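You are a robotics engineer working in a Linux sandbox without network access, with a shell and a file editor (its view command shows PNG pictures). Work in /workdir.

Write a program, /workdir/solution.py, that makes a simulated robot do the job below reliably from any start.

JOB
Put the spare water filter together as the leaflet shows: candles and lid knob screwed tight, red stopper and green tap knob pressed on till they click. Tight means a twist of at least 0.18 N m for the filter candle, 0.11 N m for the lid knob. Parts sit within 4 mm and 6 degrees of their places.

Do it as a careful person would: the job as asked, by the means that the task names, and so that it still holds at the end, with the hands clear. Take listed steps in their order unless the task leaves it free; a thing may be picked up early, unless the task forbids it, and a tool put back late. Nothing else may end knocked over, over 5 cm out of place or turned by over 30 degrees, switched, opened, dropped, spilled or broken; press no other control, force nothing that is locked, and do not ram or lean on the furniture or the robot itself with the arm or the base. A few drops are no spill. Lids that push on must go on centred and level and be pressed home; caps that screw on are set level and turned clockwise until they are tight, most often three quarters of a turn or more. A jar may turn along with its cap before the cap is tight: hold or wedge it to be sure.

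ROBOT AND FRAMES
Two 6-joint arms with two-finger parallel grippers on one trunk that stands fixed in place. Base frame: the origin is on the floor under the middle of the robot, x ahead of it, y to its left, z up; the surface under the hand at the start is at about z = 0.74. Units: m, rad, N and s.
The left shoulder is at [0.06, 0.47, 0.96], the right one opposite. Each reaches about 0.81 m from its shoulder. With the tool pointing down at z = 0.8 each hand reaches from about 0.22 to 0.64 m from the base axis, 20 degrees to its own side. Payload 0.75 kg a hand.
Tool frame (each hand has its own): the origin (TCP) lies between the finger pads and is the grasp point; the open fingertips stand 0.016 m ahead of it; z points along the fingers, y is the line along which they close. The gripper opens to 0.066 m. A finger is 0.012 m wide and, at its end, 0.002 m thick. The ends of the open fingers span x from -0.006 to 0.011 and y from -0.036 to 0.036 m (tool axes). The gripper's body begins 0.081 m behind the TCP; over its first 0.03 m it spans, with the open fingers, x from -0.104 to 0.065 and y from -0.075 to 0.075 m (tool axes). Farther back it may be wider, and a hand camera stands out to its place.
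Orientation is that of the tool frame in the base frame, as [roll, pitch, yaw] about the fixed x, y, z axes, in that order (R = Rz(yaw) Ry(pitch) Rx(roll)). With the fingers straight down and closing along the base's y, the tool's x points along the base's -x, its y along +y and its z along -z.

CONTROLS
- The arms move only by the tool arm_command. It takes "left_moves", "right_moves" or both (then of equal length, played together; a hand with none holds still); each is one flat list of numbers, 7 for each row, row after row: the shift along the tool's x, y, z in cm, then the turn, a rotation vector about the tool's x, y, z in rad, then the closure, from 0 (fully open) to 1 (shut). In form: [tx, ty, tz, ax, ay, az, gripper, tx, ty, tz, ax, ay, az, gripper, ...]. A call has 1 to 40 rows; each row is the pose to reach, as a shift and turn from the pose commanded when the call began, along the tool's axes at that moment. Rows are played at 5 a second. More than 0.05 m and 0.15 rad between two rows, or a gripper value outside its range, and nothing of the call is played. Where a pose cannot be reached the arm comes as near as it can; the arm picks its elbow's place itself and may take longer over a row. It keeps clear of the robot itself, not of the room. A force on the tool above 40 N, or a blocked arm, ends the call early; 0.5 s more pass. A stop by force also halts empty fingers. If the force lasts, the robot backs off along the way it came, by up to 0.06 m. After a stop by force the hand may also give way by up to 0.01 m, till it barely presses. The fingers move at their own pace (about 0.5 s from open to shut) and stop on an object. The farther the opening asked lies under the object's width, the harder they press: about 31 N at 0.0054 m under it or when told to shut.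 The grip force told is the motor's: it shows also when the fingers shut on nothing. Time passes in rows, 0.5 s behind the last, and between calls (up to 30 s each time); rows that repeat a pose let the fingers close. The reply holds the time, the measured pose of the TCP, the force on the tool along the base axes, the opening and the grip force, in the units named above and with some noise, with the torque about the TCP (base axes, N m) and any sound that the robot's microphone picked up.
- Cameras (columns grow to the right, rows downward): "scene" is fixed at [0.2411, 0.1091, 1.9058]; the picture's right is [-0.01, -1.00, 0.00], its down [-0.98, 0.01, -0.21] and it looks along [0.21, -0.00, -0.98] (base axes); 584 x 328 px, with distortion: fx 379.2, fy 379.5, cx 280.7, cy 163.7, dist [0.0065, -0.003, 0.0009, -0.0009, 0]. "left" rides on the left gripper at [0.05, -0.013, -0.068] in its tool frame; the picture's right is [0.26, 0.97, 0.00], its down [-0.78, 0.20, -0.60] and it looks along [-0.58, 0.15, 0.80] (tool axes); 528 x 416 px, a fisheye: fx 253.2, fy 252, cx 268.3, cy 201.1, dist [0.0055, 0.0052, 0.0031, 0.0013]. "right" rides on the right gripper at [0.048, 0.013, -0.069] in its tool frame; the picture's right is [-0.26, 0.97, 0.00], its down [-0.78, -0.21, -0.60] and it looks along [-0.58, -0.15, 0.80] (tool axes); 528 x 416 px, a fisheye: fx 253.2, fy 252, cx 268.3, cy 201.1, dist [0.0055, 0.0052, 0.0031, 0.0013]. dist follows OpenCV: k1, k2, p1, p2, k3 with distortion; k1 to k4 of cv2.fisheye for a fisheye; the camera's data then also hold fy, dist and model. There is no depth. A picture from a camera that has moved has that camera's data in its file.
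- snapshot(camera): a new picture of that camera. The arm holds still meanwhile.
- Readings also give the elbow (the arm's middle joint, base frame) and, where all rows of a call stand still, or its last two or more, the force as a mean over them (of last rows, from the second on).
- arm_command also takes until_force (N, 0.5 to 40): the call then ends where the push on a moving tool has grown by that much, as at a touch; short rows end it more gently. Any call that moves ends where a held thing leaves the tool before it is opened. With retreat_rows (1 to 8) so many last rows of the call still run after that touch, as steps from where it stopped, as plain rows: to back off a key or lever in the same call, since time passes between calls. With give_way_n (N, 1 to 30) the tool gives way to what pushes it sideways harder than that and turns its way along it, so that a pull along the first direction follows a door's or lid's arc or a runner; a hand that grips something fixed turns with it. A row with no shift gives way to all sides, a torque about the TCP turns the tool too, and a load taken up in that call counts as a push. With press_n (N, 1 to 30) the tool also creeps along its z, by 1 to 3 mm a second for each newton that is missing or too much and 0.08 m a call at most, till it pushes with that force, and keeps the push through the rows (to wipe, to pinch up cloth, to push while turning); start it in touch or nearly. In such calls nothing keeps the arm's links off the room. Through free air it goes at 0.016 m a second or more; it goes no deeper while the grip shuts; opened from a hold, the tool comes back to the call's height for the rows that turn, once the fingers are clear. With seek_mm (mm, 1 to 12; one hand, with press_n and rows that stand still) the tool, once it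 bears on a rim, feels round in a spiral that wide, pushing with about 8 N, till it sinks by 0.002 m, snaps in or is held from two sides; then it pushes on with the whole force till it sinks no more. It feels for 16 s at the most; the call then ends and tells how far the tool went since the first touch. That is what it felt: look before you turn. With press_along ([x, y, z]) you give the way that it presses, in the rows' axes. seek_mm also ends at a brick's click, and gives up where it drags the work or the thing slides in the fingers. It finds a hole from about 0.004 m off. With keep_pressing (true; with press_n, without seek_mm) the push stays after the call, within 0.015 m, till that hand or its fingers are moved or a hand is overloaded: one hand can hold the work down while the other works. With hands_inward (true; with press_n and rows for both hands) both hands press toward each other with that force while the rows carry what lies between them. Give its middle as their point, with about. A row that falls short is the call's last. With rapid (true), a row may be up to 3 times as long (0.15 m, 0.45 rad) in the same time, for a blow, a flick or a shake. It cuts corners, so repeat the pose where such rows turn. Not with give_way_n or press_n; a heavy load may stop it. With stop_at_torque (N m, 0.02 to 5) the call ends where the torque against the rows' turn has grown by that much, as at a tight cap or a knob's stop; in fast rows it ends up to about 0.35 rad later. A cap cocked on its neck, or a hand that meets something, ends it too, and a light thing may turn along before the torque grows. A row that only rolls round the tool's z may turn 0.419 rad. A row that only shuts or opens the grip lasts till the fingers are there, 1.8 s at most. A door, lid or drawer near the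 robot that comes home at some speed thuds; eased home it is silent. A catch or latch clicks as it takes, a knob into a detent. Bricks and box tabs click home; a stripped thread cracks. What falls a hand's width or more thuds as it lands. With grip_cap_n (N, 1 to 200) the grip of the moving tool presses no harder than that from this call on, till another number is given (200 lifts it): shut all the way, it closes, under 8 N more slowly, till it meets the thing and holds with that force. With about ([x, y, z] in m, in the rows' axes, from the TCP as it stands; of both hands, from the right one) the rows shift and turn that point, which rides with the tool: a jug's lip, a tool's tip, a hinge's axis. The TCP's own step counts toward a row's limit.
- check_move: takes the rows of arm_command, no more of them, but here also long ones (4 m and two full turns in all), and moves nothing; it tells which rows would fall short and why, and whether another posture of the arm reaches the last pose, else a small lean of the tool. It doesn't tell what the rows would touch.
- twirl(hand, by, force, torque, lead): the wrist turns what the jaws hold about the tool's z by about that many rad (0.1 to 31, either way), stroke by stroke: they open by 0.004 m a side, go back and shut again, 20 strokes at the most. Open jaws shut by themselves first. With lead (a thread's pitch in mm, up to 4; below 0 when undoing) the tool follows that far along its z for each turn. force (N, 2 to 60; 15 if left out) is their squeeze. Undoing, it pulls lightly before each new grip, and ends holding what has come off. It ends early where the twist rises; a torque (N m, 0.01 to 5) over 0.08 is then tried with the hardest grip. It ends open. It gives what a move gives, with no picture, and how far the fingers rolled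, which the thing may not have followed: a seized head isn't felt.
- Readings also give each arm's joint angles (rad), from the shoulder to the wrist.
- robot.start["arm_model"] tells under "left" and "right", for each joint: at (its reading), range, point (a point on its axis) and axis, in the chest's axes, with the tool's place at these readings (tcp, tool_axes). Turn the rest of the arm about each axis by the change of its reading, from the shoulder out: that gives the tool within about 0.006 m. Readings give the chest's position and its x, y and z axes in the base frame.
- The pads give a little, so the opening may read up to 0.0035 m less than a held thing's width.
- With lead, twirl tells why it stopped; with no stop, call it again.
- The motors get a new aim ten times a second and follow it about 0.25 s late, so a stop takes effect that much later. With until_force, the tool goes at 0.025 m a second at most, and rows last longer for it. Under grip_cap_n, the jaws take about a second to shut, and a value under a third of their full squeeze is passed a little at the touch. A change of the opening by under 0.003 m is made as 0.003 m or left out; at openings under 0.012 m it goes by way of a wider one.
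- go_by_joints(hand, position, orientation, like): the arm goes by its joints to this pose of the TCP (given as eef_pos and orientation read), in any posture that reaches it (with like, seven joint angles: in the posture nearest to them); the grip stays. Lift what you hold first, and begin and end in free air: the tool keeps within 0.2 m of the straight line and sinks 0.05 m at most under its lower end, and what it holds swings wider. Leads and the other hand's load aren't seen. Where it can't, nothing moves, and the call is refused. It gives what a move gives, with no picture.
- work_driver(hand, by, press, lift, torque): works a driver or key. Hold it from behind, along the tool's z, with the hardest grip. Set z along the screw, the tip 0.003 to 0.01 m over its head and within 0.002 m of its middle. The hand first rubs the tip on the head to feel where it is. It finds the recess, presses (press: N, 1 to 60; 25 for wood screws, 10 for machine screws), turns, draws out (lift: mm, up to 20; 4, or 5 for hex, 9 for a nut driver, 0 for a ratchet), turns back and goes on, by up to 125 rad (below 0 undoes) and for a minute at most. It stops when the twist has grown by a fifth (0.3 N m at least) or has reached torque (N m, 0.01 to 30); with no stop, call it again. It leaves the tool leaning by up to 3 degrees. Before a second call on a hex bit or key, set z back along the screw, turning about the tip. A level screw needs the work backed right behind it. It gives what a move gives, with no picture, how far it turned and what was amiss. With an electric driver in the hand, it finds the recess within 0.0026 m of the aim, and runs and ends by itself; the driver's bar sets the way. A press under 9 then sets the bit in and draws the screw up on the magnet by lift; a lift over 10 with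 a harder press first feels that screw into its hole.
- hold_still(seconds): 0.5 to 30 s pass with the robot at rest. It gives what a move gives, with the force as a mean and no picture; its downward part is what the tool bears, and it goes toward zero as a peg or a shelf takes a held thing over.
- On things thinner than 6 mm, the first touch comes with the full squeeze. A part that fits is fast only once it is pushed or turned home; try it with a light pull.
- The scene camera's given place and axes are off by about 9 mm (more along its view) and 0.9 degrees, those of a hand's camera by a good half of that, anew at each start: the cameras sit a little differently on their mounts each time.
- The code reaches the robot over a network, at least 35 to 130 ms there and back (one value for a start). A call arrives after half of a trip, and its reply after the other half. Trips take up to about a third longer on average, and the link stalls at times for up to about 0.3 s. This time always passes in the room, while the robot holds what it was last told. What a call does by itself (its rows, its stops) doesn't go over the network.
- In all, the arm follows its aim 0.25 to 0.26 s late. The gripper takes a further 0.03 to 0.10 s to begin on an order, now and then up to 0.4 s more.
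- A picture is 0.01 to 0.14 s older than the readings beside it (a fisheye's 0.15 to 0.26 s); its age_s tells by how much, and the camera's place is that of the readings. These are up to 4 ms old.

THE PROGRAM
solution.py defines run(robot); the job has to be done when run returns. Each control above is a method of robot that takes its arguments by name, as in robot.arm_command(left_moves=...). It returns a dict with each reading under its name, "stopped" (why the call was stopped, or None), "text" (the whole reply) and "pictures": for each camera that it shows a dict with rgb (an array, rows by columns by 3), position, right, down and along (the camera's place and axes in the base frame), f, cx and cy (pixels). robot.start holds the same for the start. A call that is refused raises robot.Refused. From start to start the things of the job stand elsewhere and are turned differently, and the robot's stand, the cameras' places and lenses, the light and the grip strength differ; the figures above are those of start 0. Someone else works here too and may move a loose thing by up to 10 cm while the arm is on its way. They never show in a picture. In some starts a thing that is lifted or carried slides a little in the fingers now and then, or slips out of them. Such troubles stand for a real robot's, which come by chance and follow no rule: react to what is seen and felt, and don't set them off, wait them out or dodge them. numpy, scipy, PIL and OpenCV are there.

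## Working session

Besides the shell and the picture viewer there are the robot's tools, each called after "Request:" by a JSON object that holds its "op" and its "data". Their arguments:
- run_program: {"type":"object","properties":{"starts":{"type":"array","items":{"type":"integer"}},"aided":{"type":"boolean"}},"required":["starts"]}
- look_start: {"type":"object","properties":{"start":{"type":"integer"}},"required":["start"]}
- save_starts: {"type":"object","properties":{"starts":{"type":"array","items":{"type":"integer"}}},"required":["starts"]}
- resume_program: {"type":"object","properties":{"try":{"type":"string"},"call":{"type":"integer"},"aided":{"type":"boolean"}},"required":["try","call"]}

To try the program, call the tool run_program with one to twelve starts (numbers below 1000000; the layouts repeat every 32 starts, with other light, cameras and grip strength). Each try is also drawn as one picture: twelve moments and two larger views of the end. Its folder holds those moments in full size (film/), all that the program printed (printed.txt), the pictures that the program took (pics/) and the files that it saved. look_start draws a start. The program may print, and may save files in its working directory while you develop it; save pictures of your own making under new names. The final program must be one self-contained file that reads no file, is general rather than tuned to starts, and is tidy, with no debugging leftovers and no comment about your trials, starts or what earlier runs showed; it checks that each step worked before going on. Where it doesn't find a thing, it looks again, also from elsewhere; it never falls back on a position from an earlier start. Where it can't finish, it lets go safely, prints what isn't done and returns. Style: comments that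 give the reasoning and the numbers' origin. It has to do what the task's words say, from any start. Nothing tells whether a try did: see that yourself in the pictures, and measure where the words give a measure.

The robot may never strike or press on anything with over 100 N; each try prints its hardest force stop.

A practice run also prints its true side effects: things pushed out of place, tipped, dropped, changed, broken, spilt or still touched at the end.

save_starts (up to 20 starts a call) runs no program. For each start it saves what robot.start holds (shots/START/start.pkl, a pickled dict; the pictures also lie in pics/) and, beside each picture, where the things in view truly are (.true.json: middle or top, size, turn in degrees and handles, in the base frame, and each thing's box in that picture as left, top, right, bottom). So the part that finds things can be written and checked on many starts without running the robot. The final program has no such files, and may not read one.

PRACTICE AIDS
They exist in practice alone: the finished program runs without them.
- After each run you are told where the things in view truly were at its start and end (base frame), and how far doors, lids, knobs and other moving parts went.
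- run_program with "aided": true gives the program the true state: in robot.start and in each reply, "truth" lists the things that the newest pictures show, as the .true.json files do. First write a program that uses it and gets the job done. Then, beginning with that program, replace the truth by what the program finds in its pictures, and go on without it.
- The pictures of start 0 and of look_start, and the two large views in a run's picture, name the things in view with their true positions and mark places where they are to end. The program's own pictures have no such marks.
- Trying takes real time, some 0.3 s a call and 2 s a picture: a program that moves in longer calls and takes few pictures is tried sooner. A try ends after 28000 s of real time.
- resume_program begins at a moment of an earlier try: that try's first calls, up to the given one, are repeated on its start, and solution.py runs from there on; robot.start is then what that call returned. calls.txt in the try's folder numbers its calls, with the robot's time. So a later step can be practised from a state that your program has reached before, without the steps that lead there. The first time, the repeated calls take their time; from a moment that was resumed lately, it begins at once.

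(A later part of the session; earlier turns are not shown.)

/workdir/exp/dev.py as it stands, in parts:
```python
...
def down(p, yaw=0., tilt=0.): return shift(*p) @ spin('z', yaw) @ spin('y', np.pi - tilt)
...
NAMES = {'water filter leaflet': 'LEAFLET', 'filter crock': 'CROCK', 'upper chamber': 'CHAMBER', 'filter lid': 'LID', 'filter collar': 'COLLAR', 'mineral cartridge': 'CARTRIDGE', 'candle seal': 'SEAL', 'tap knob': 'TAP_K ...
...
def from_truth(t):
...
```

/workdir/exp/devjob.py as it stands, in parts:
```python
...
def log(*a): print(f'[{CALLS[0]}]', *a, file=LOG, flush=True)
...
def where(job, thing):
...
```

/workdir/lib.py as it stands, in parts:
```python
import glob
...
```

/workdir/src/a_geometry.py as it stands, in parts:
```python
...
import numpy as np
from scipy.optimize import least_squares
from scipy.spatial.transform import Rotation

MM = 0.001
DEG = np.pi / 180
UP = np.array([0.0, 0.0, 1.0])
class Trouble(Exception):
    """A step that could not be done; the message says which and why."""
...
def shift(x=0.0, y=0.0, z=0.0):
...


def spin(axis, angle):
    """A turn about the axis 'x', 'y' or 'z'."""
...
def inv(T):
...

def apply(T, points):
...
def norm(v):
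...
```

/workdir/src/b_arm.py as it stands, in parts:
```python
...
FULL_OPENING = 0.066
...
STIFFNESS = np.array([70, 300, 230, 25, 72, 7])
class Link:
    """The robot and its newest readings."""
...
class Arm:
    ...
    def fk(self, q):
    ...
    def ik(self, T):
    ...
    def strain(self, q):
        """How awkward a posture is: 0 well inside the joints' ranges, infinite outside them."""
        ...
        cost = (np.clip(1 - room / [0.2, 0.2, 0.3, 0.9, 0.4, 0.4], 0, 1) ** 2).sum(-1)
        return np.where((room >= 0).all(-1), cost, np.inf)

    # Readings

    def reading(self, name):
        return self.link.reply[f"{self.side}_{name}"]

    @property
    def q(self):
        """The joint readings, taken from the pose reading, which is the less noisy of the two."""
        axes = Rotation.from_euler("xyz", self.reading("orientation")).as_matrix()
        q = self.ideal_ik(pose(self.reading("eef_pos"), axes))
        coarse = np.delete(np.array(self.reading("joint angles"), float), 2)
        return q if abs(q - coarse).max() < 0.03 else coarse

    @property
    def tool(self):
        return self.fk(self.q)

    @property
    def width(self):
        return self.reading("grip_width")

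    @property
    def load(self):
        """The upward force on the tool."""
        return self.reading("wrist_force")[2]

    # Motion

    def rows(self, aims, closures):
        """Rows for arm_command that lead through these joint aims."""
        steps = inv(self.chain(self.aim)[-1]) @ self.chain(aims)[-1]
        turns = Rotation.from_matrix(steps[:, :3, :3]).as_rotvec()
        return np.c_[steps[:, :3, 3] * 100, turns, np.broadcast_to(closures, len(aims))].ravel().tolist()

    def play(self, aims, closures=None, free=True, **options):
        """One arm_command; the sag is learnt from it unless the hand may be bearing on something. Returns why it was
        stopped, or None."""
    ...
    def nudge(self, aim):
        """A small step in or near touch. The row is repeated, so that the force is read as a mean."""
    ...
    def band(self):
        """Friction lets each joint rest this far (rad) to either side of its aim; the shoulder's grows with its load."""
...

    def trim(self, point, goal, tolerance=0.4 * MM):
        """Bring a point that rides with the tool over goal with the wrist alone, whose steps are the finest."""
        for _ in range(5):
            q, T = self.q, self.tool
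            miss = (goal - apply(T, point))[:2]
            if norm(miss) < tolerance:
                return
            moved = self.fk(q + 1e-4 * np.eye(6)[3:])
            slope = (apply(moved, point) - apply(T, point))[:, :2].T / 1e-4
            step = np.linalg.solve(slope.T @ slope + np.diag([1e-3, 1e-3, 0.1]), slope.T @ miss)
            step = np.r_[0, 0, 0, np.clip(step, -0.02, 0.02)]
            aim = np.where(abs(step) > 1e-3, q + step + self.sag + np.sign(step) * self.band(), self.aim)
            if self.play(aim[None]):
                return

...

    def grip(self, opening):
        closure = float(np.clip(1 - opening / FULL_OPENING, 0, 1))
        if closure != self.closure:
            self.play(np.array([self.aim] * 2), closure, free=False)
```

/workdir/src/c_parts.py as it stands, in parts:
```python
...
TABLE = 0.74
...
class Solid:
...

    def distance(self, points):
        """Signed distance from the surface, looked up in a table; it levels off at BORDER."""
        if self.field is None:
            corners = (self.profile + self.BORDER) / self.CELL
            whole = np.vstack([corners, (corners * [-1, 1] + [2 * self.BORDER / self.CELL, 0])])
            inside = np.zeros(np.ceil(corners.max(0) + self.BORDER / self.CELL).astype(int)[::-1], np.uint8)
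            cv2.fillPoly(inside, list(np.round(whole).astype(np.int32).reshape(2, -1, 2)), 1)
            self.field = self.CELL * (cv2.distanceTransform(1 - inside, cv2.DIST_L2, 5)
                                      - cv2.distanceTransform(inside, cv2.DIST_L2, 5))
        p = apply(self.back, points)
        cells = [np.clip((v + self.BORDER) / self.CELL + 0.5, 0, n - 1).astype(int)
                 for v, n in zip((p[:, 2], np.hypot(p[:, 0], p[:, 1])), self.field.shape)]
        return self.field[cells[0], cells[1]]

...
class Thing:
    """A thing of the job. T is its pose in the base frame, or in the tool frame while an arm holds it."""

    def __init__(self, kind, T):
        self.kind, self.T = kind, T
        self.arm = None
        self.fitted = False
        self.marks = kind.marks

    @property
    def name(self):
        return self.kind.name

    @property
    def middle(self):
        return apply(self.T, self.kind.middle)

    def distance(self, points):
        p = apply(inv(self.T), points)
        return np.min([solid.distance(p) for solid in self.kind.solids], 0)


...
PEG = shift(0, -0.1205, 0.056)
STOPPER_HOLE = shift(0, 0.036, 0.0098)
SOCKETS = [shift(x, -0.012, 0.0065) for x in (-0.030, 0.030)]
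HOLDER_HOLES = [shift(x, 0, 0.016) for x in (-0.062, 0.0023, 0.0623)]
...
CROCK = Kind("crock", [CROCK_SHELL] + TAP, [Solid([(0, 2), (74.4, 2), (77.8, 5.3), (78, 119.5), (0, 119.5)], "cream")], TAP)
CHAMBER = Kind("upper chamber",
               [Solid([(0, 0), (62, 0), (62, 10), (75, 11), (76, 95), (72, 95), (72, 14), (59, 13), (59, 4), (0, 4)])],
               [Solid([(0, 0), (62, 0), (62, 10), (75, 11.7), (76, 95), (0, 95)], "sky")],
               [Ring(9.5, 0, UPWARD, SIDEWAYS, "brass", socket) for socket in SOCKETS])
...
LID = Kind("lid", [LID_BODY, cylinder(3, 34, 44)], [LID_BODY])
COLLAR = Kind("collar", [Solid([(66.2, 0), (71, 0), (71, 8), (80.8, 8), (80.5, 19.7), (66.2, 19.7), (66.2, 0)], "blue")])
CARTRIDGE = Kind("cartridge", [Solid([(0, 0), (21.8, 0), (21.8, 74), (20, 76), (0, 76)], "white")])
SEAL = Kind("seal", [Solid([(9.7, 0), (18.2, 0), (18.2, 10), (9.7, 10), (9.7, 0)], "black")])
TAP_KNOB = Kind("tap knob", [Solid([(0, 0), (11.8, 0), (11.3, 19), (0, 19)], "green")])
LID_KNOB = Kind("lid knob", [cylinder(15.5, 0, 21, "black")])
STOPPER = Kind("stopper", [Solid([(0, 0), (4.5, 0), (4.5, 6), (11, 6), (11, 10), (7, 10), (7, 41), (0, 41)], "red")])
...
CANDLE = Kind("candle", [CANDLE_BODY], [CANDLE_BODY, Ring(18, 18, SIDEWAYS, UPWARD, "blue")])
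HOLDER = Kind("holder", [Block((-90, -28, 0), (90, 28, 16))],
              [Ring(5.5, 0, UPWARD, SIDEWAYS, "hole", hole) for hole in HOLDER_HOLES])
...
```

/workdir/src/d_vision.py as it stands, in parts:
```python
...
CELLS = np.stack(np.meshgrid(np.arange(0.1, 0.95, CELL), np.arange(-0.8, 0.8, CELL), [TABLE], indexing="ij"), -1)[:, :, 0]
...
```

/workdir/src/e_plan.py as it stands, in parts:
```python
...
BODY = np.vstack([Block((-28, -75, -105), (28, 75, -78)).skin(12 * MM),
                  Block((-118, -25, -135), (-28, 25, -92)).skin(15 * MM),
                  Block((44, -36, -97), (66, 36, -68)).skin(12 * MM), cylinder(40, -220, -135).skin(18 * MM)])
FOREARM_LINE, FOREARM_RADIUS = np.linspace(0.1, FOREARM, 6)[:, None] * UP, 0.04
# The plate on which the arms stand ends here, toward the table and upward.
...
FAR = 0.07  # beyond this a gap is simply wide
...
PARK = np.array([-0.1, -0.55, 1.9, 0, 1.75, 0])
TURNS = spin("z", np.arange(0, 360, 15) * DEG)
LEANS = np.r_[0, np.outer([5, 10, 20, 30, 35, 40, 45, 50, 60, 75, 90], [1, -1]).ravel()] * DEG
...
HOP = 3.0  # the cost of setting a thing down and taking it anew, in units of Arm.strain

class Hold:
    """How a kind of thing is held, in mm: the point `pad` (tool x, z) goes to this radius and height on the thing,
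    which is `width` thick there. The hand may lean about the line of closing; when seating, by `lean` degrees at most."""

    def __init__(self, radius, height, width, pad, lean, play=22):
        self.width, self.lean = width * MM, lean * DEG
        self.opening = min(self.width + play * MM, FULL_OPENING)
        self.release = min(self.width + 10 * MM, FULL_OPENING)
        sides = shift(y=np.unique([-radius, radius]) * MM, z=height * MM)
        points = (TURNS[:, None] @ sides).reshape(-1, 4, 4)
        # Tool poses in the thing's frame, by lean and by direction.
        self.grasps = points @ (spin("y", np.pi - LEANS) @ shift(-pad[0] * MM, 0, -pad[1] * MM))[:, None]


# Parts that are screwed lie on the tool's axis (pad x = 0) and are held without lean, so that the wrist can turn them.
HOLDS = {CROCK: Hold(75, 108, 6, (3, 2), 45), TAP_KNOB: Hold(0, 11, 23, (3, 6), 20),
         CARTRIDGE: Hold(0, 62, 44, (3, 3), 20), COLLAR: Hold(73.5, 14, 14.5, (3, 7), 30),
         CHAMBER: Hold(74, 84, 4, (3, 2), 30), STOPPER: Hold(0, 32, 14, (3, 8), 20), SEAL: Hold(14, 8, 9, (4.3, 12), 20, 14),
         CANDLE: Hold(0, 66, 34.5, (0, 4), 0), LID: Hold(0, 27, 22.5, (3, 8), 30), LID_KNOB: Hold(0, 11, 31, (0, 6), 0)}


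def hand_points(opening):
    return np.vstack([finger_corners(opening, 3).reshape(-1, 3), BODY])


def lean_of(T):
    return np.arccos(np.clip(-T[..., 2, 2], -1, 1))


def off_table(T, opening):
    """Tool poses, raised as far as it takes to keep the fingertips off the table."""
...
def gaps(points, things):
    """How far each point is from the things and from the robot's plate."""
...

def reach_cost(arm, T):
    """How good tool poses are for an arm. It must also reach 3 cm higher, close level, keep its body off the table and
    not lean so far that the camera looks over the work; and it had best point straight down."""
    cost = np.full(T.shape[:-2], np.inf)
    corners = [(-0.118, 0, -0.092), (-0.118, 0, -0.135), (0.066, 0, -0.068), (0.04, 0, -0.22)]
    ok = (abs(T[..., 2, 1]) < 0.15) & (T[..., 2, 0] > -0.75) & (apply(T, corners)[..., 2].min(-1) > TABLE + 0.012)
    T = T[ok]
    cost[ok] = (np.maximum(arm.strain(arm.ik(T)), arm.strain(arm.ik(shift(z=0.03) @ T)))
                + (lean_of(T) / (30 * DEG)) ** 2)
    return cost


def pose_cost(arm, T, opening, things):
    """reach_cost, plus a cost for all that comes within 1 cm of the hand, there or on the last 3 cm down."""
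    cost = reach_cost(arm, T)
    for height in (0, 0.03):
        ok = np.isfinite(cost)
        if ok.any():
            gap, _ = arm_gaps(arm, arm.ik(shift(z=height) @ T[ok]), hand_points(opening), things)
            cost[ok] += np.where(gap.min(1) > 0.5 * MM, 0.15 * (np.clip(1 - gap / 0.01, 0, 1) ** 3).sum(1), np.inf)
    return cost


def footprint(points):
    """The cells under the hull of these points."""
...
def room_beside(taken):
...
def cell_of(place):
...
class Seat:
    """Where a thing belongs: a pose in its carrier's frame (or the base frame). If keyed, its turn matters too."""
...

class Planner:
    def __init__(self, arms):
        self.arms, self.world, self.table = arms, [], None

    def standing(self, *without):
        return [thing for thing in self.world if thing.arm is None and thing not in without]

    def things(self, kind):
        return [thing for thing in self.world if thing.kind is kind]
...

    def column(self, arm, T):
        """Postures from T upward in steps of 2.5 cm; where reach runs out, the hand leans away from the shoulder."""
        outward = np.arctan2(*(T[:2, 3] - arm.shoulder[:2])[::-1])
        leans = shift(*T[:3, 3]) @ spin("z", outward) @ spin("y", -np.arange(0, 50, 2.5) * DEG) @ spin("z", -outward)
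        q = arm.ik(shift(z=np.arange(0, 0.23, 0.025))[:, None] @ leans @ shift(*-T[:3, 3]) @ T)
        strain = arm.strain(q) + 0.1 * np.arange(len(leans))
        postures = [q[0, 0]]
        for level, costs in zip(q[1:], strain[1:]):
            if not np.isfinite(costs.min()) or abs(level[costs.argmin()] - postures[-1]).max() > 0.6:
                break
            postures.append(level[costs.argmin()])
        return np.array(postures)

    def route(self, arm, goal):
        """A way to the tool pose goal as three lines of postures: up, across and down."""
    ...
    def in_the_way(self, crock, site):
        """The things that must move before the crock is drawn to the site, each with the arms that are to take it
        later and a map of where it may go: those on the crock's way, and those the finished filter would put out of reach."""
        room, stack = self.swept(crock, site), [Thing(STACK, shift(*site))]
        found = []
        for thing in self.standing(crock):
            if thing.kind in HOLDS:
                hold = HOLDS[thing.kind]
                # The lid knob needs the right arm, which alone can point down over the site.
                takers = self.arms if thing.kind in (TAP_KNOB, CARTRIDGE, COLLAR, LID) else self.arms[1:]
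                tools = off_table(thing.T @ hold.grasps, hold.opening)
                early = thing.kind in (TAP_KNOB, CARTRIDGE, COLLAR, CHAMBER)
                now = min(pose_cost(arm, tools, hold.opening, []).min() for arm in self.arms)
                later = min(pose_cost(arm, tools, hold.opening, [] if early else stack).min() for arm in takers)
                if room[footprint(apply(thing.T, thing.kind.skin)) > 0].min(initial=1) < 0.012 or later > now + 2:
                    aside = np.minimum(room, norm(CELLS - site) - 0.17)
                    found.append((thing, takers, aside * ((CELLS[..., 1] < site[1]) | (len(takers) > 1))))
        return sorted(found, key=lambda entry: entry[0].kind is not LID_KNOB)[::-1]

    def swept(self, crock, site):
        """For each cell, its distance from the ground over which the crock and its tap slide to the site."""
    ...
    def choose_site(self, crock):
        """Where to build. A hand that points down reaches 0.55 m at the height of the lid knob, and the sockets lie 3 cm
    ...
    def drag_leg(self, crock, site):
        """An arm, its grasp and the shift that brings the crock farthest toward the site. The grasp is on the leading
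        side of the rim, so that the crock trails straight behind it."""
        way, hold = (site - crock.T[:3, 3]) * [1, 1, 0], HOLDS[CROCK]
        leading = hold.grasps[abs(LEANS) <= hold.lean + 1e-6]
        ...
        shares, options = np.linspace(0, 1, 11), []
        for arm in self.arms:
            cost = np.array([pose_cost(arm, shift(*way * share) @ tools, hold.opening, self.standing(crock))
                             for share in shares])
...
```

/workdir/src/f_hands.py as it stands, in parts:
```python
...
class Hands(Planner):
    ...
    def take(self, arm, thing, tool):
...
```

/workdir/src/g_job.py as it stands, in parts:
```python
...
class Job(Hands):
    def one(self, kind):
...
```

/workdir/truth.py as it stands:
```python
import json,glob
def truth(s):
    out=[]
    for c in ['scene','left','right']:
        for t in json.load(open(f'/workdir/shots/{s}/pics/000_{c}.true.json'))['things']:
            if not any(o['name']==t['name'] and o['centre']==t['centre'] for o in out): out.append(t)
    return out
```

View /workdir/v/a.png

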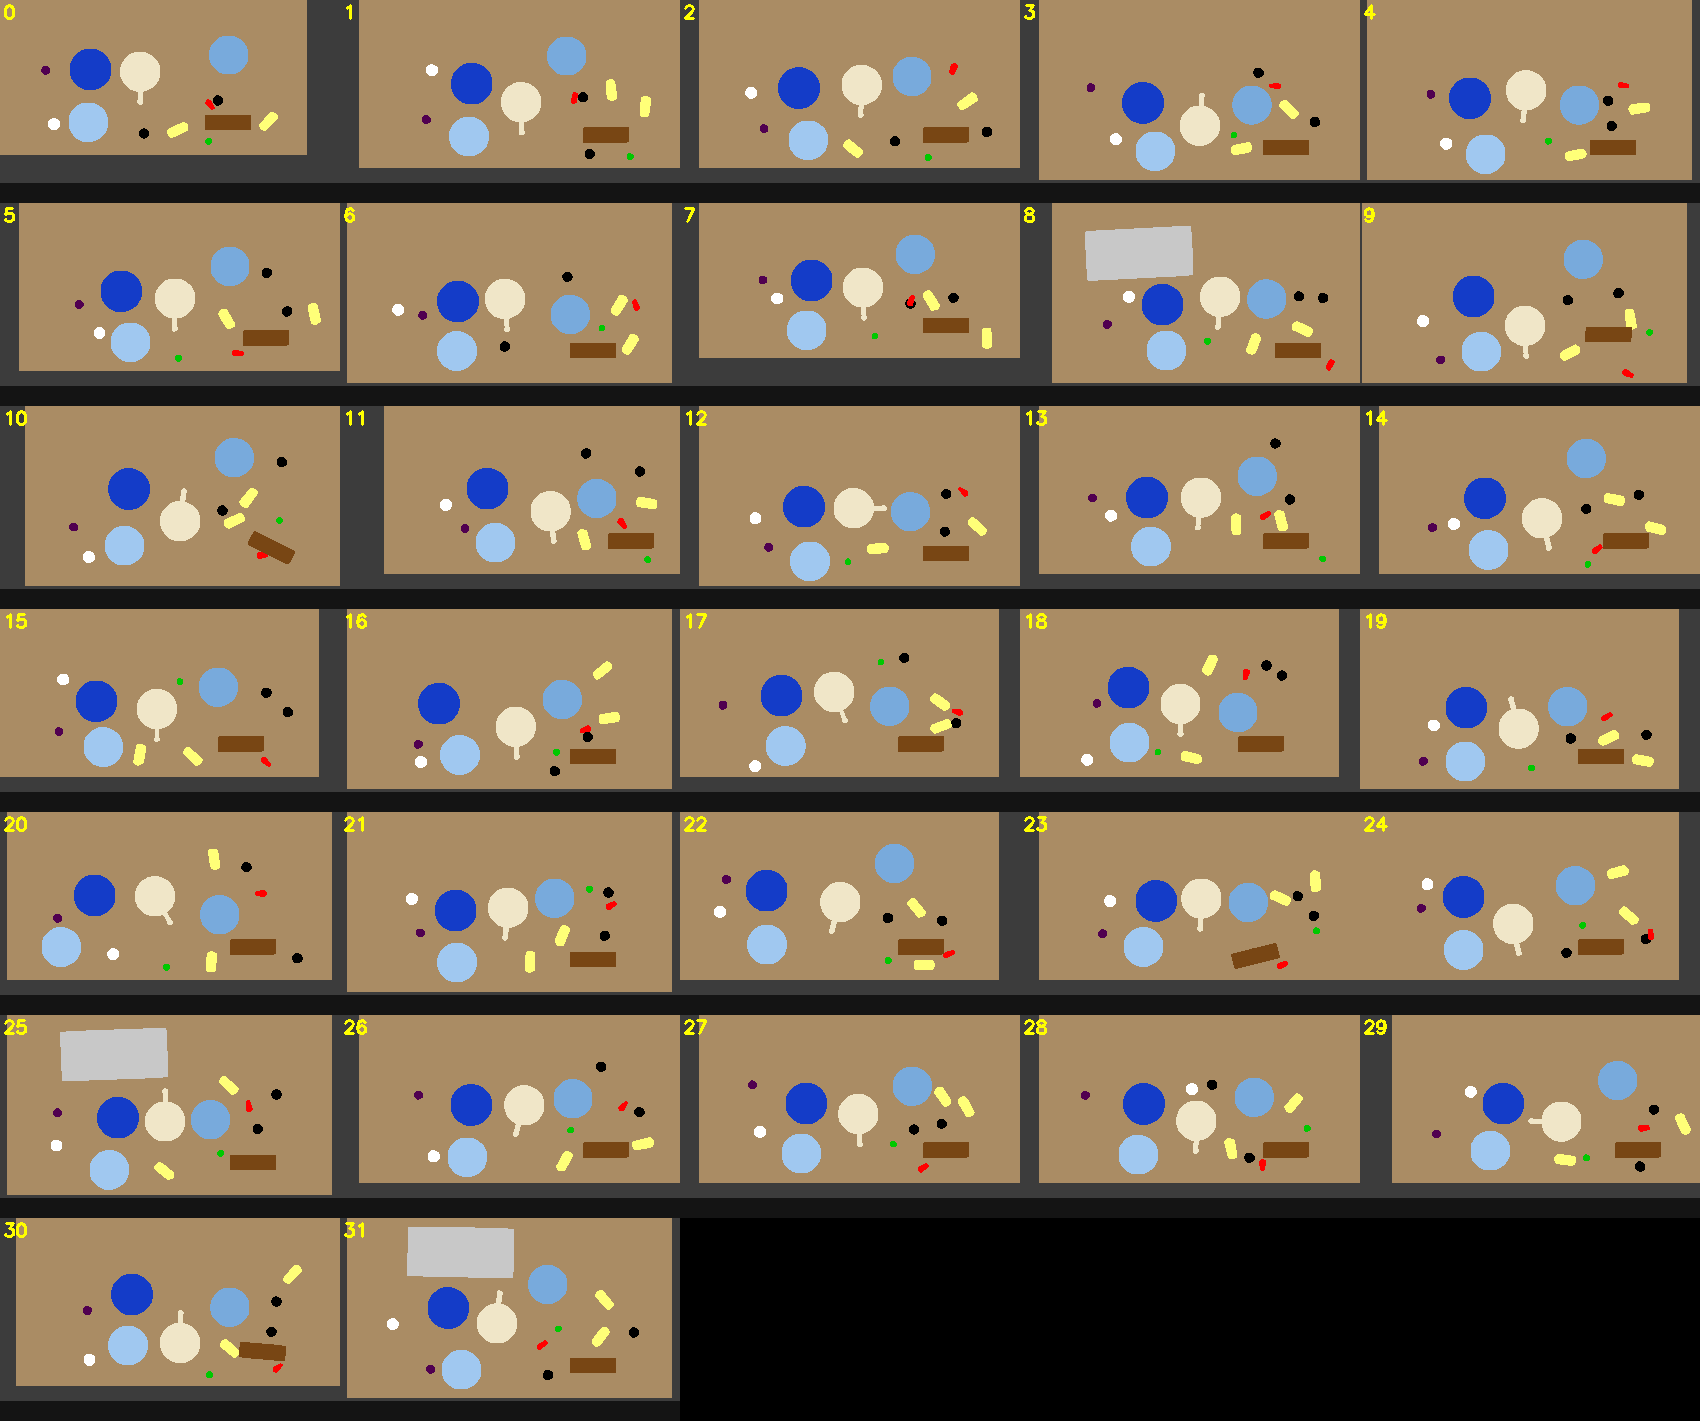

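```bash
cd /workdir && cp -r src src_v1 && python3 - <<'EOF'
import re
def sub(path, old, new):
    s=open(path).read(); assert s.count(old)==1, (path, old[:50], s.count(old)); open(path,'w').write(s.replace(old,new))
def between(path, a, b, new):
    s=open(path).read(); i=s.index(a); j=s.index(b,i) if b else len(s); open(path,'w').write(s[:i]+new+s[j:])

# ---- arm
between('src/b_arm.py','    def trim(self','    def grip(self','''    def slopes(self, point):
        """How a point that rides with the tool moves with each joint."""
        q = self.q
        return (apply(self.fk(q + 1e-4 * np.eye(6)), point) - apply(self.fk(q), point)).T / 1e-4

    def wrist_aim(self, point, move):
        """Aims that shift a riding point sideways by `move` with the wrist alone, whose steps are the finest."""
        slope = self.slopes(point)[:2, 3:]
        step = np.linalg.solve(slope.T @ slope + np.diag([1e-3, 1e-3, 0.1]), slope.T @ move[:2])
        step = np.r_[0, 0, 0, np.clip(step, -0.02, 0.02)]
        return np.where(abs(step) > 1e-3, self.q + step + self.sag + np.sign(step) * self.band(), self.aim)

    def trim(self, point, goal, tolerance=0.4 * MM):
        """Bring a riding point over goal."""
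        for _ in range(5):
            miss = goal - apply(self.tool, point)
            if norm(miss[:2]) < tolerance or self.play(self.wrist_aim(point, miss)[None]):
                return

    def sink(self, point, goal, step):
        """Lower a riding point by a small step. Only the shoulder goes down and the wrist keeps the point over goal,
        so that the other joints' jerks stay out of it and a blocked step does not push sideways."""
        slope = self.slopes(point)[:, 1]
        turn = -step / slope[2]
        aim = self.wrist_aim(point, goal - apply(self.tool, point) - slope * turn)
        aim[1] = max(aim[1], self.q[1] + self.sag[1] + self.band()[1]) + turn
        return self.nudge(aim)

    def spring(self, force):
        """How far the aims must lie beyond the joints for the tool to press straight down with that force."""
        return -force * self.slopes(np.zeros(3))[2] / STIFFNESS

''')
sub('src/b_arm.py','''    # Motion

''','''    @property
    def twist(self):
        """The clockwise torque of a tool that points down: the mean of the reading and the last joint's spring."""
        return (self.reading("torque")[2] + self.sign * STIFFNESS[5] * (self.aim - self.q)[5]) / 2

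    # Motion

''')

# ---- parts
sub('src/c_parts.py','''    """A thing of the job. T is its pose in the base frame, or in the tool frame while an arm holds it."""''',
'''    """A thing of the job. T is its pose in the base frame, or in the tool frame while an arm holds it. Its carrier is
    the thing on which it sits; once that is where the leaflet wants it, it is fitted."""''')
sub('src/c_parts.py','''        self.arm = None
        self.fitted = False
''','''        self.arm = self.carrier = None
        self.fitted = False
''')
sub('src/c_parts.py','''    def distance(self, points):
        p = apply(inv(self.T), points)
''','''    @property
    def lies(self):
        return self.T[2, 2] < 0.9

    def rides_on(self, other):
        return self.carrier is not None and (self.carrier is other or self.carrier.rides_on(other))

    def distance(self, points):
        p = apply(inv(self.T), points)
''')

# ---- planner
P='src/e_plan.py'
between(P,'class Hold:','def hand_points','''class Hold:
    """How a kind of thing is held, in mm: the point `pad` (tool x, z) goes to this radius and height on the thing,
    which is `width` thick there, and the fingers open by `play` more. The hand may lean about the line of closing;
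    when seating, by `lean` degrees at most. That line is level, or slants by `slant` degrees at most."""

    def __init__(self, radius, height, width, pad, lean=0, play=22, slant=8):
        self.width, self.lean, self.slant = width * MM, lean * DEG, slant * DEG
        self.opening = min(self.width + play * MM, FULL_OPENING)
        self.release = min(self.width + 10 * MM, FULL_OPENING)
        sides = shift(y=np.unique([-radius, radius]) * MM, z=height * MM)
        points = (TURNS[:, None] @ sides).reshape(-1, 4, 4)
        # Tool poses in the thing's frame, by lean and by direction.
        self.grasps = points @ (spin("y", np.pi - LEANS) @ shift(-pad[0] * MM, 0, -pad[1] * MM))[:, None]


# Parts that are screwed lie on the tool's axis (pad x = 0) and are held without lean, so that the wrist can turn them;
# the candle by the fingertips, so that the fingers turn clear of the chamber's rim. A seal stays round if held by its wall.
HOLDS = {CROCK: Hold(75, 108, 6, (3, 2), 45), TAP_KNOB: Hold(0, 11, 23, (3, 6), 20),
         CARTRIDGE: Hold(0, 62, 44, (3, 3), 20), COLLAR: Hold(73.5, 14, 14.5, (3, 7), 30),
         CHAMBER: Hold(74, 84, 4, (3, 2), 30), STOPPER: Hold(0, 32, 14, (3, 8), 20), SEAL: Hold(14, 8, 9, (4.3, 12), 20, 14),
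         CANDLE: Hold(0, 66, 34.5, (0, 9)), LID: Hold(0, 27, 22.5, (3, 8), 30), LID_KNOB: Hold(0, 11, 31, (0, 6))}
# Shallow holds with little play, which only serve to bring a thing out of a tight or far spot.
PINCHES = {TAP_KNOB: [Hold(0, 14, 23, (4, 12), play=12)], LID_KNOB: [Hold(0, 15, 31, (4, 12), play=12)],
           CARTRIDGE: [Hold(0, 66, 44, (4, 10), play=12)], SEAL: [Hold(0, 6, 33, (4, 11), play=15)],
           STOPPER: [Hold(0, height, 14, (4, 11), play=10, slant=31) for height in (18, 27, 36)],
           CANDLE: [Hold(0, height, 35, (4, 10), play=12, slant=46) for height in (14, 30, 48, 66)]}


''')
sub(P,'''def reach_cost(arm, T):
    """How good tool poses are for an arm. It must also reach 3 cm higher, close level, keep its body off the table and
    not lean so far that the camera looks over the work; and it had best point straight down."""''',
'''def reach_cost(arm, T, hold):
    """How good tool poses are for an arm. It must also reach 3 cm higher, keep its body off the table and not lean so
    far that the camera looks over the work; and it had best point straight down."""''')
sub(P,'''    corners = [(-0.118, 0, -0.092), (-0.118, 0, -0.135), (0.066, 0, -0.068), (0.04, 0, -0.22)]
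    ok = (abs(T[..., 2, 1]) < 0.15) & (T[..., 2, 0] > -0.75) & (apply(T, corners)[..., 2].min(-1) > TABLE + 0.012)
    T = T[ok]
''','''    ok = (abs(T[..., 2, 1]) < np.sin(hold.slant)) & (T[..., 2, 0] > -0.75)
    ok[ok] = apply(T[ok], BODY_CORNERS)[..., 2].min(-1) > TABLE + 0.008
    T = T[ok]
''')
sub(P,'''FOREARM_LINE,''','''BODY_CORNERS = BODY[ConvexHull(BODY).vertices]
FOREARM_LINE,''')
sub('src/a_geometry.py','from scipy.optimize import least_squares\n','from scipy.spatial import ConvexHull\n')
sub(P,'def pose_cost(arm, T, opening, things):','def pose_cost(arm, T, hold, opening, things):')
sub(P,'    cost = reach_cost(arm, T)\n','    cost = reach_cost(arm, T, hold)\n')
between(P,'class Planner:','    def column(self','''class Move:
    """One pick and place: the cheapest of these grasps of a hold, and the seat or resting place that it leads to."""

    def __init__(self, thing, arm, hold, costs, target):
        self.thing, self.arm, self.hold, self.target, self.cost = thing, arm, hold, target, costs.min()
        self.grasp = hold.grasps[np.unravel_index(costs.argmin(), costs.shape)]

    @property
    def tool(self):
        return off_table(self.thing.T @ self.grasp, self.hold.opening)


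def cheapest(moves):
    return min((move for move in moves if np.isfinite(move.cost)), key=lambda move: move.cost, default=None)


class Planner:
    def __init__(self, arms):
        self.arms, self.world, self.table = arms, [], None

    def standing(self, *without):
        return [thing for thing in self.world if thing.arm is None and thing not in without]

    def things(self, kind):
        return [thing for thing in self.world if thing.kind is kind]

    def costs_at(self, arm, thing, hold, T, opening):
        """pose_cost of each grasp on the thing, were it to lie at T. The table must not keep the pads off the thing."""
        tools = off_table(T @ hold.grasps, opening)
        raised = (tools - T @ hold.grasps)[..., 2, 3]
        cost = pose_cost(arm, tools, hold, opening, self.standing(thing) + [Thing(thing.kind, T)])
        return np.where(raised < 4.5 * MM, cost + (raised / (4 * MM)) ** 2, np.inf)

    def resting_places(self, thing):
        """Seats where a thing can be set down: free spots on the table, and the holder's free holes if it has a stud."""
        kind, others = thing.kind, self.standing(thing)
        rest = shift(*-apply(kind.rests[0], kind.middle)[:2]) @ kind.rests[0]
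        upright = rest[2, 2] > 0.9
        taken = sum(footprint(apply(other.T, other.kind.skin)) for other in others)
        room = np.minimum(room_beside(taken), self.table + (0.01 if upright else -0.01)) - (kind.radius if upright else kind.reach)
        step = 5 if upright else 9
        cells = CELLS[::step, ::step][((room > 0.03) & (CELLS[..., 0] < 0.62))[::step, ::step]]
        seats = [Seat(None, shift(*cell) @ turn @ rest) for cell in cells for turn in TURNS[::24 if upright else 3]]
        for holder in [] if upright else self.things(HOLDER):
            holes = [Seat(holder, hole @ shift(z=-kind.stud)) for hole in HOLDER_HOLES]
            seats += [hole for hole in holes if gaps(hole.T[:3, 3] + np.array([[0, 0, 0.03]]),
                                                     self.standing(thing, holder)).min() > 0.025]
        return seats

    def next_move(self, thing, seat=None, takers=(), keep_clear=None):
        """The first move on the cheapest way of a thing to its seat.

        One grasp does not always serve: a thing may have to change hands, or be stood up, so it may rest on the way.
        Without a seat, it is to end where one of the takers can take it from above and the map keep_clear allows it."""
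        hold = HOLDS[thing.kind]
        pick = {arm: self.costs_at(arm, thing, hold, thing.T, hold.opening) for arm in self.arms}
        finish = {arm: np.full(hold.grasps.shape[:2], np.inf) for arm in self.arms}
        if seat:
            fit = abs(LEANS) <= hold.lean + 1e-6
            for arm in self.arms:
                finish[arm][fit] = self.costs_at(arm, thing, hold, seat.T, hold.release)[fit]
            if not np.isfinite(list(finish.values())).any():
                return self.make_room(thing, seat.T[:3, 3])
        moves = [Move(thing, arm, hold, pick[arm] + (finish[arm] if seat and seat.keyed else finish[arm].min(1)[:, None]), seat)
                 for arm in self.arms]
        if min(move.cost for move in moves) > HOP + 1:
            moves += self.detours(thing, pick, finish, takers, keep_clear)
        return cheapest(moves) or self.way_out(thing, thing.middle) or self.make_room(thing, thing.middle)

    def detours(self, thing, pick, finish, takers, keep_clear):
        """Moves for next_move that lead by way of a resting place. A thing is round, so all that a grasp carries from
        one place to the next is its lean, and the cost from each place on comes out of a few rounds of minima."""
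        hold, places = HOLDS[thing.kind], self.resting_places(thing)
        if not places or not np.isfinite(list(pick.values())).any():
            return []
        poses = np.array([place.T for place in places])
        tools = poses[:, None, None] @ hold.grasps[:, ::1 if poses[0, 2, 2] < 0.9 else 3]
        detour = norm(poses[:, :2, 3] - thing.middle[:2])[:, None]
        cost = {arm: reach_cost(arm, tools, hold).min(2) + detour for arm in self.arms}
        stay = np.full(len(places), np.inf)
        if takers:
            allowed = keep_clear[cell_of(apply(poses, thing.kind.middle))] > thing.kind.reach + 0.015
            stay[allowed] = np.min([cost[arm][allowed, 0] for arm in takers], 0)
        checked = np.zeros(len(places), bool)
        while True:
            onward = stay
            for _ in range(3):
                carried = {arm: np.minimum(finish[arm].min(1), HOP + (cost[arm] + onward[:, None]).min(0)) for arm in cost}
                onward = np.min([stay] + [(cost[arm] + carried[arm]).min(1) for arm in cost], 0)
            totals = [HOP + (pick[arm].min(1) + cost[arm]).min(1) + onward for arm in cost]
            side, k = np.unravel_index(np.argmin(totals), np.shape(totals))
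            if checked[k] or not np.isfinite(totals[side][k]):
                arm = self.arms[side]
                return [Move(thing, arm, hold, HOP + pick[arm] + cost[arm][k][:, None] + onward[k], places[k])]
            # So far that place was judged by reach alone; now its neighbours count too.
            checked[k] = True
            for arm in cost:
                cost[arm][k] = self.costs_at(arm, thing, hold, poses[k], hold.opening).min(1) + detour[k]
            if np.isfinite(stay[k]):
                stay[k] = min(cost[arm][k, 0] for arm in takers)

    def way_out(self, thing, spot):
        """A move, by any hold, that brings a thing away from a spot to an open place where it is easy to take."""
        proper = HOLDS[thing.kind]
        places = [place for place in self.resting_places(thing) if not place.carrier and norm((place.T[:3, 3] - spot)[:2]) > 0.1]
        if not places:
            return None
        poses = np.array([place.T for place in places])
        tools = poses[:, None, None] @ proper.grasps[np.isin(abs(LEANS), (0, 90 * DEG)), ::3]
        crowding = np.maximum(1 - gaps(poses[:, :3, 3] + 0.02 * UP, self.standing(thing)) / FAR, 0)
        moves = []
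        for arm in self.arms:
            ease = reach_cost(arm, tools, proper).min((1, 2)) + 3 * norm(poses[:, :3, 3] - thing.middle) + crowding
            for hold in [proper] + PINCHES.get(thing.kind, []):
                pick = self.costs_at(arm, thing, hold, thing.T, hold.opening) + (hold is not proper)
                if np.isfinite(pick).any():
                    rough = ease + (pick.min(1) + reach_cost(arm, poses[:, None, None] @ hold.grasps[:, ::3], hold).min(2)).min(1)
                    for k in np.argsort(rough)[:8]:
                        put = self.costs_at(arm, thing, hold, poses[k], hold.opening).min(1)
                        moves.append(Move(thing, arm, hold, pick + put[:, None] + ease[k], places[k]))
        return cheapest(moves)

    def make_room(self, thing, spot):
        """A move that takes the nearest loose thing away from a spot where the hand has no room."""
        loose = [other for other in self.standing(thing) if other.kind in HOLDS and other.kind is not CROCK and not other.fitted]
        for other in sorted(loose, key=lambda other: norm((other.middle - spot)[:2]) - other.kind.radius):
            move = norm((other.middle - spot)[:2]) - other.kind.radius < 0.08 and self.way_out(other, spot)
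            if move:
                return move
        raise Trouble(f"no way was found to take the {thing.name} where it has to go")

    def seating_turn(self, arm, seat):
        """The seat, turned about its axis as suits the arm and its present hold best, or None if no turn does."""
        thing = arm.held
        turns = np.eye(4)[None] if seat.keyed else spin("z", np.arange(0, 360, 5) * DEG)
        tools = seat.T @ turns @ inv(thing.T)
        cost = pose_cost(arm, tools, thing.hold, thing.hold.release, self.standing())
        if not np.isfinite(cost.min()):
            return None
        if thing.kind in (CANDLE, LID_KNOB) and seat.carrier and seat.carrier.fitted:
            cost += 0.3 * arm.sign * np.nan_to_num(arm.ik(tools)[:, 5])  # room for a long first stroke of screwing
        return Seat(seat.carrier, seat.offset @ turns[cost.argmin()], seat.keyed)

''')
s=open(P).read()
s=s.replace("pose_cost(arm, tools, hold.opening,","pose_cost(arm, tools, hold, hold.opening,").replace("@ tools, hold.opening, self.standing(crock))","@ tools, hold, hold.opening, self.standing(crock))")
open(P,'w').write(s)
EOF
cat > exp/p1.py <<'EOF'
exec(open('lib.py').read()); import time,sys,os,traceback
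from truth import truth
def fake(s):
    class Rb: pass
    rb=Rb(); rb.start=pickle.load(open(f'shots/{s}/start.pkl','rb')); link=Link(rb)
    class FA(Arm):
        q=property(lambda self:self._q if hasattr(self,'_q') else PARK); width=property(lambda self:getattr(self,'_w',0.066))
    P=Planner([FA(link,'left'),FA(link,'right')]); tt=truth(s)
    for t in tt:
        if t['name'] not in NAMES: continue
        th=from_truth(t)
        if th.kind in (CANDLE,STOPPER):
            r=th.kind.rests[0]; th.T=shift(*t['centre'][:2],TABLE)@spin('z',t['yaw']*DEG+np.pi/2)@shift(*-apply(r,th.kind.middle)[:2])@r
        P.world.append(th)
    hx=P.things(HOLDER)[0].T[0,3]; edge=min([0.19,0.24,0.29],key=lambda e:abs(hx-0.13-e))
    if s in (9,23): edge={9:0.19,23:0.24}[s]
    hy=P.things(HOLDER)[0].T[1,3] if s!=23 else -0.385; P.table=np.maximum(np.minimum(CELLS[...,0]-edge,0.65-abs(CELLS[...,1]-hy-0.337)),0)
    return P
def go(P,arm,T,log):
    for o in P.arms:
        if o is not arm: o._q=PARK
    up,ac,dn=P.route(arm,T); arm._q=arm.ik(T)
    if len(ac)>1: log.append('via')
def carry_out(P,thing0,log,seat=None,**k):
    for n in range(7):
        m=P.next_move(thing0,seat,**k); thing=m.thing
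        arm,tool,target,hold=m.arm,m.tool,m.target,m.hold; arm._w=hold.opening; thing.hold=hold
        go(P,arm,shift(z=0.05)@tool if np.isfinite(arm.strain(arm.ik(shift(z=0.05)@tool))) else shift(z=0.03)@tool,log); arm._q=arm.ik(tool); arm._w=hold.width
        thing.T=inv(tool)@thing.T; thing.arm=arm; arm.held=thing
        t2=P.seating_turn(arm,target); T=t2.T@inv(thing.T); go(P,arm,shift(z=0.025)@T,log); arm._q=arm.ik(T)
        thing.T=t2.T; thing.arm=None; arm.held=None; arm._w=hold.release; thing.carrier=target.carrier; thing.fitted=target is seat
        log.append(f"{thing.name[:5] if n==0 or thing is not thing0 else ''}{'*' if hold is not HOLDS[thing.kind] else ''}{arm.side[0].upper()}{lean_of(tool)/DEG:.0f}>{lean_of(T)/DEG:.0f}"+('' if target is seat else 'H' if target.carrier else '(%.2f,%.2f)'%tuple(thing.middle[:2]))+(f'c{m.cost:.0f}' if m.cost>15 else ''))
        if target is seat or seat is None: return
    raise Trouble('loop')
def whole(s):
    global P
    P=fake(s); log=[]; t0=time.time(); one=lambda k:P.things(k)[0]
    try:
        crock=one(CROCK); site=P.choose_site(crock); log.append('site(%.2f,%.2f|%.2f,%.2f)'%(*site[:2],*[norm((site-a.shoulder)[:2]) for a in P.arms])); room=P.swept(crock,site)
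        for n in range(14):
            w=P.in_the_way(crock,site)
            if not w: break
            carry_out(P,w[0][0],log,takers=w[0][1],keep_clear=w[0][2])
        for n in range(4):
            if norm((crock.T[:3,3]-site)[:2])<0.005: break
            arm,tool,leg=P.drag_leg(crock,site); crock.T=shift(*leg)@crock.T; log.append(f'drag{arm.side[0]}{lean_of(tool)/DEG:.0f}:{norm(leg):.2f}')
        ch=one(CHAMBER)
        for t,seat in [(one(TAP_KNOB),Seat(crock,PEG)),*[(t,Seat(crock,shift(z=.022))) for t in P.things(CARTRIDGE)],(one(COLLAR),Seat(crock,shift(z=.112))),(ch,Seat(crock,shift(z=.1217),True)),
            (one(STOPPER),Seat(ch,STOPPER_HOLE@shift(z=-.006))),*[(t,Seat(ch,k@shift(z=-.0025))) for t,k in zip(P.things(SEAL),SOCKETS)],*[(t,Seat(ch,k@shift(z=-.001))) for t,k in zip(P.things(CANDLE),SOCKETS)],
            (one(LID),Seat(ch,shift(z=.087))),*[(t,Seat(one(LID),shift(z=.034))) for t in P.things(LID_KNOB)]]:
            carry_out(P,t,log,seat)
    except Exception as e: log.append(f'!!! {type(e).__name__} {e} '+traceback.format_exc().split('\n')[-4][-60:])
    print(s,f'{time.time()-t0:.0f}s',' '.join(log),flush=True)
for s in map(int,sys.argv[1:]): whole(s)
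EOF
cat > pall.sh <<'EOF'
#!/bin/bash
cd /workdir; export OMP_NUM_THREADS=1 OPENBLAS_NUM_THREADS=1; (python3 exp/p1.py $(seq 0 2 31) > v/o1.txt &  python3 exp/p1.py $(seq 1 2 31) > v/o2.txt; wait); sort -n v/o1.txt v/o2.txt | sed 's/([0-9.,-]*)/T/g; s/site([^)]*)//; s/0>0//g' > v/o.txt
EOF
chmod +x pall.sh; ./pall.sh; cut -c1-300 v/o.txt
```

```text
0 22s  candlR2>2T candlR46>45H stopp*R7>7T stoppR7>7T stoppR7>7T sealR20>20T lid kLT lid kRT dragl20:0.30 tap kR20>20 cartrL10>10 collaL upperR10>10 stoppR47>50H R5>5 sealR sealR candlR46>45H R candlR lidL20>20 lid kR
1 16s  lid kLT dragr0:0.16 tap kR10>10 cartrL10>10 collaL upperR10>10 stopp*R7>7T R47>50H R5>5 sealR5>5 sealR candlR2>2T R46>45H R candlR2>2T R46>45H R lidL30>30 lid kL20>20T R
2 16s  candlR2>2T candlR42>50H lid kLT dragr10:0.22 tap kR5>5 cartrL10>10 collaL upperR stoppR47>50H R5>5 sealR seal*R30>30T R candlR46>45H R candlR lidL20>20 lid kL20>20T R
3 16s  candlR2>2T candlR46>45H lid kLT lid kRT dragr0:0.12 tap kR5>5 cartrL collaL upperR stoppR7>7T R47>50H R5>5 sealR sealR candlR candlR42>50H R lidL10>10 lid kR
4 15s  candlR46>45H tap kRT lid kLT lid kR5>5T dragl20:0.22 tap kR cartrL10>10 collaL upperR stoppR47>50H R5>5 sealR sealR candlR candlR46>45H R lidL20>20 lid kR
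5 17s  tap kRT lid kLT lid kRT dragr5:0.19 tap kR cartrL10>10 collaL upperR stoppR7>7T R47>50H R5>5 sealR sealR candlR2>2T R46>45H R candlR32>60H R lidL30>30 lid kR
6 32s  lid kLT dragl30:0.21 tap kR cartrL20>20 collaL upperR stoppR7>7T R47>50H R5>5 sealR10>10 sealL20>20T R10>10 candlR2>2T R46>45H R candlR42>50H R lidL30>30 lid kR
7 24s  tap kR5>5T lid kLT dragr10:0.20 tap kR5>5 cartrL20>20 collaL5>5 upperR20>20 stoppR7>7T R47>50H R5>5 sealR sealR candlR2>2T R46>45H R candlR2>2T R46>45H R lidL30>30 via lid kR30>30T R
8 17s  tap kRT lid kLT lid kR5>5T dragr0:0.19 tap kR cartrL10>10 collaL upperR stopp*R17>7T R47>50H R5>5 sealR sealR candlR42>50H R candlR42>50H R lidR10>10 lid kR
9 17s  candlR42>50H lid kL5>5T dragr0:0.12 tap kR cartrL10>10 collaL upperR10>10 stopp*R31>7T R7>7T R47>50H R5>5 sealR sealR candlR candlR2>2T R46>45H R lidL30>30 lid kR
10 17s  lid kLT lid kRT dragr0:0.16 tap kR cartrL collaL upperR20>20 stopp*R47>37T R7>7T R47>50H R5>5 sealR sealR10>10 candlR2>2T R46>45H R candlR46>45H R lidL10>10 lid kR
11 18s  lid kLT lid kR5>5T dragr0:0.15 tap kR5>5 cartrL20>20 collaL5>5 upperR stoppR7>7T R47>50H R5>5 sealR seal*R30>30T R candlR2>2T R46>45H R candlR46>45H R lidR10>10 lid kR
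12 10s  candlR32>60H tap kLT lid kL5>5T lid kRT dragr0:0.21 tap kL5>5T L5>5T L5>5T L5>5T L5>5T L5>5T L5>5T !!! Trouble loop   File "/workdir/exp/p1.py", line 34, in carry_out
13 17s  candlR42>50H lid kLT lid kRT dragr5:0.20 tap kR5>5 cartrL10>10 collaL upperR stoppR7>7T R47>50H R5>5 sealR seal*R40>40T R candlR candlR2>2T R46>45H R lidL30>30 lid kR
14 15s  lid kLT dragr0:0.12 tap kR5>5 cartrL10>10 collaL upperR20>20 stoppR7>7T R47>50H R5>5 sealR sealR candlR46>45H R candlR32>60H R lidL30>30 lid kL20>20T R
15 25s  candlL2>2Tc18 candlL32>32Tc16 candlR42>50H candlR2>2T candlR2>2T candlR2>2T candlR2>2T candlR2>2T candlR2>2T candlR2>2T candlR2>2T candlR2>2T candlR2>2T candlR2>2T dragl20:0.21 upperRT !!! Trouble the right arm has no free way              ~~~~~~~^^^^^^^
16 32s  lid kL5>5T dragr0:0.11 tap kR5>5 cartrL10>10 collaL upperR stopp*R7>7T R7>7T R47>50H R5>5 sealR20>20T R sealR candlR46>45H R candlR46>45H R lidL30>30 lid kR
17 3s  lid kLT lid kRT dragl20:0.27 seal*R35>35T !!! Trouble no way was found to take the tap knob where it has to go   File "<string>", line 1210, in next_move
18 27s  candlR2>2T candlR46>45H lid kLT lid kRT dragl20:0.22 tap kL cartrL10>10 collaL upperR stoppR47>50H R5>5 sealR20>20T R sealR candlR !!! Trouble no way was found to take the candle where it has to go   File "<string>", line 1210, in next_move
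19 17s  tap kLT lid kL5>5T lid kRT dragr0:0.17 tap kL10>10 cartrL collaL upperR stoppR47>50H R5>5 sealR sealR candlR46>45H R candlR32>60H R lidL10>10 lid kR
20 31s  candlR2>2T candlR46>45H lid kLT lid kRT dragl20:0.28 tap kR10>10 cartrL10>10 collaL upperR stoppR7>7T R47>50H R5>5 sealR5>5 sealR20>20T R !!! Trouble no way was found to take the candle where it has to go   File "<string>", line 1210, in next_move
21 15s  candlR42>50H lid kLT dragr10:0.20 tap kR cartrL10>10 collaL upperR stoppR47>50H R5>5 sealR sealR candlR42>50H R candlR lidL30>30 lid kL20>20T R
22 18s  lid kL5>5T lid kRT dragl20:0.22 tap kR5>5 cartrL5>5 collaL upperR30>30T R stoppR47>50H R5>5 sealR sealR candlR32>60H R candlR2>2T R46>45H R lidL20>20 lid kR
23 15s  lid kLT lid kRT dragr10:0.22 tap kR cartrL5>5 collaL upperR stoppR47>50H R5>5 sealR sealR candlR46>45H R candlR2>2T R46>45H R lidL20>20 lid kR
24 24s  sealRT lid kLT dragl30:0.18 tap kR cartrL10>10 collaL upperR stoppR7>7T R47>50H R5>5 sealR sealR candlR32>60H R candl*R15>2T R47>45H R lidL30>30 via lid kR10>10T R
25 18s  candlL2>2T candlR46>45H lid kLT lid kRT dragr5:0.21 tap kR cartrL collaL upperR stoppR7>7T R47>50H R5>5 sealR sealR candl*R15>2T R32>60H R candlR lidL10>10 lid kR
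26 30s  lid kLT lid kRT dragr0:0.20 tap kR cartrL10>10 collaL upperR stoppR7>7T R47>50H R5>5 sealR sealR20>20T R candlR42>50H R candlR46>45H R lidL30>30 lid kR
27 16s  lid kL5>5T lid kRT dragr0:0.17 tap kR5>5 cartrL10>10 collaL upperR stoppR7>7T R47>50H R5>5 sealR sealR candlR2>2T R46>45H R candlR42>50H R lidL30>30 lid kR
28 15s  candlR42>50H lid kLT lid kRT dragr0:0.14 tap kR cartrR40>40T R collaL upperR stoppR7>7T R47>50H R5>5 seal*R30>30T R sealR candlR candlR2>2T R46>45H R lidL20>20 lid kR
29 14s  candlR42>50H lid kLT lid kRT dragr0:0.17 tap kR cartrL5>5 collaL upperR stoppR47>50H R5>5 sealR sealR5>5 candlR32>60H R candlR lidL20>20 lid kR
30 15s  lid kLT lid kR5>5T dragr0:0.09 tap kR10>10 cartrL5>5 collaL upperR stoppR7>7T R47>50H R5>5 sealR sealR candlR2>2T R46>45H R candlR46>45H R lidL20>20 lid kR
31 17s  lid kL5>5T lid kRT dragl5:0.22 tap kR cartrL collaL upperR10>10 stoppR47>50H R5>5 seal*R30>30T R sealR candlR42>50H R candlR42>50H R lidL10>10 lid kR
```

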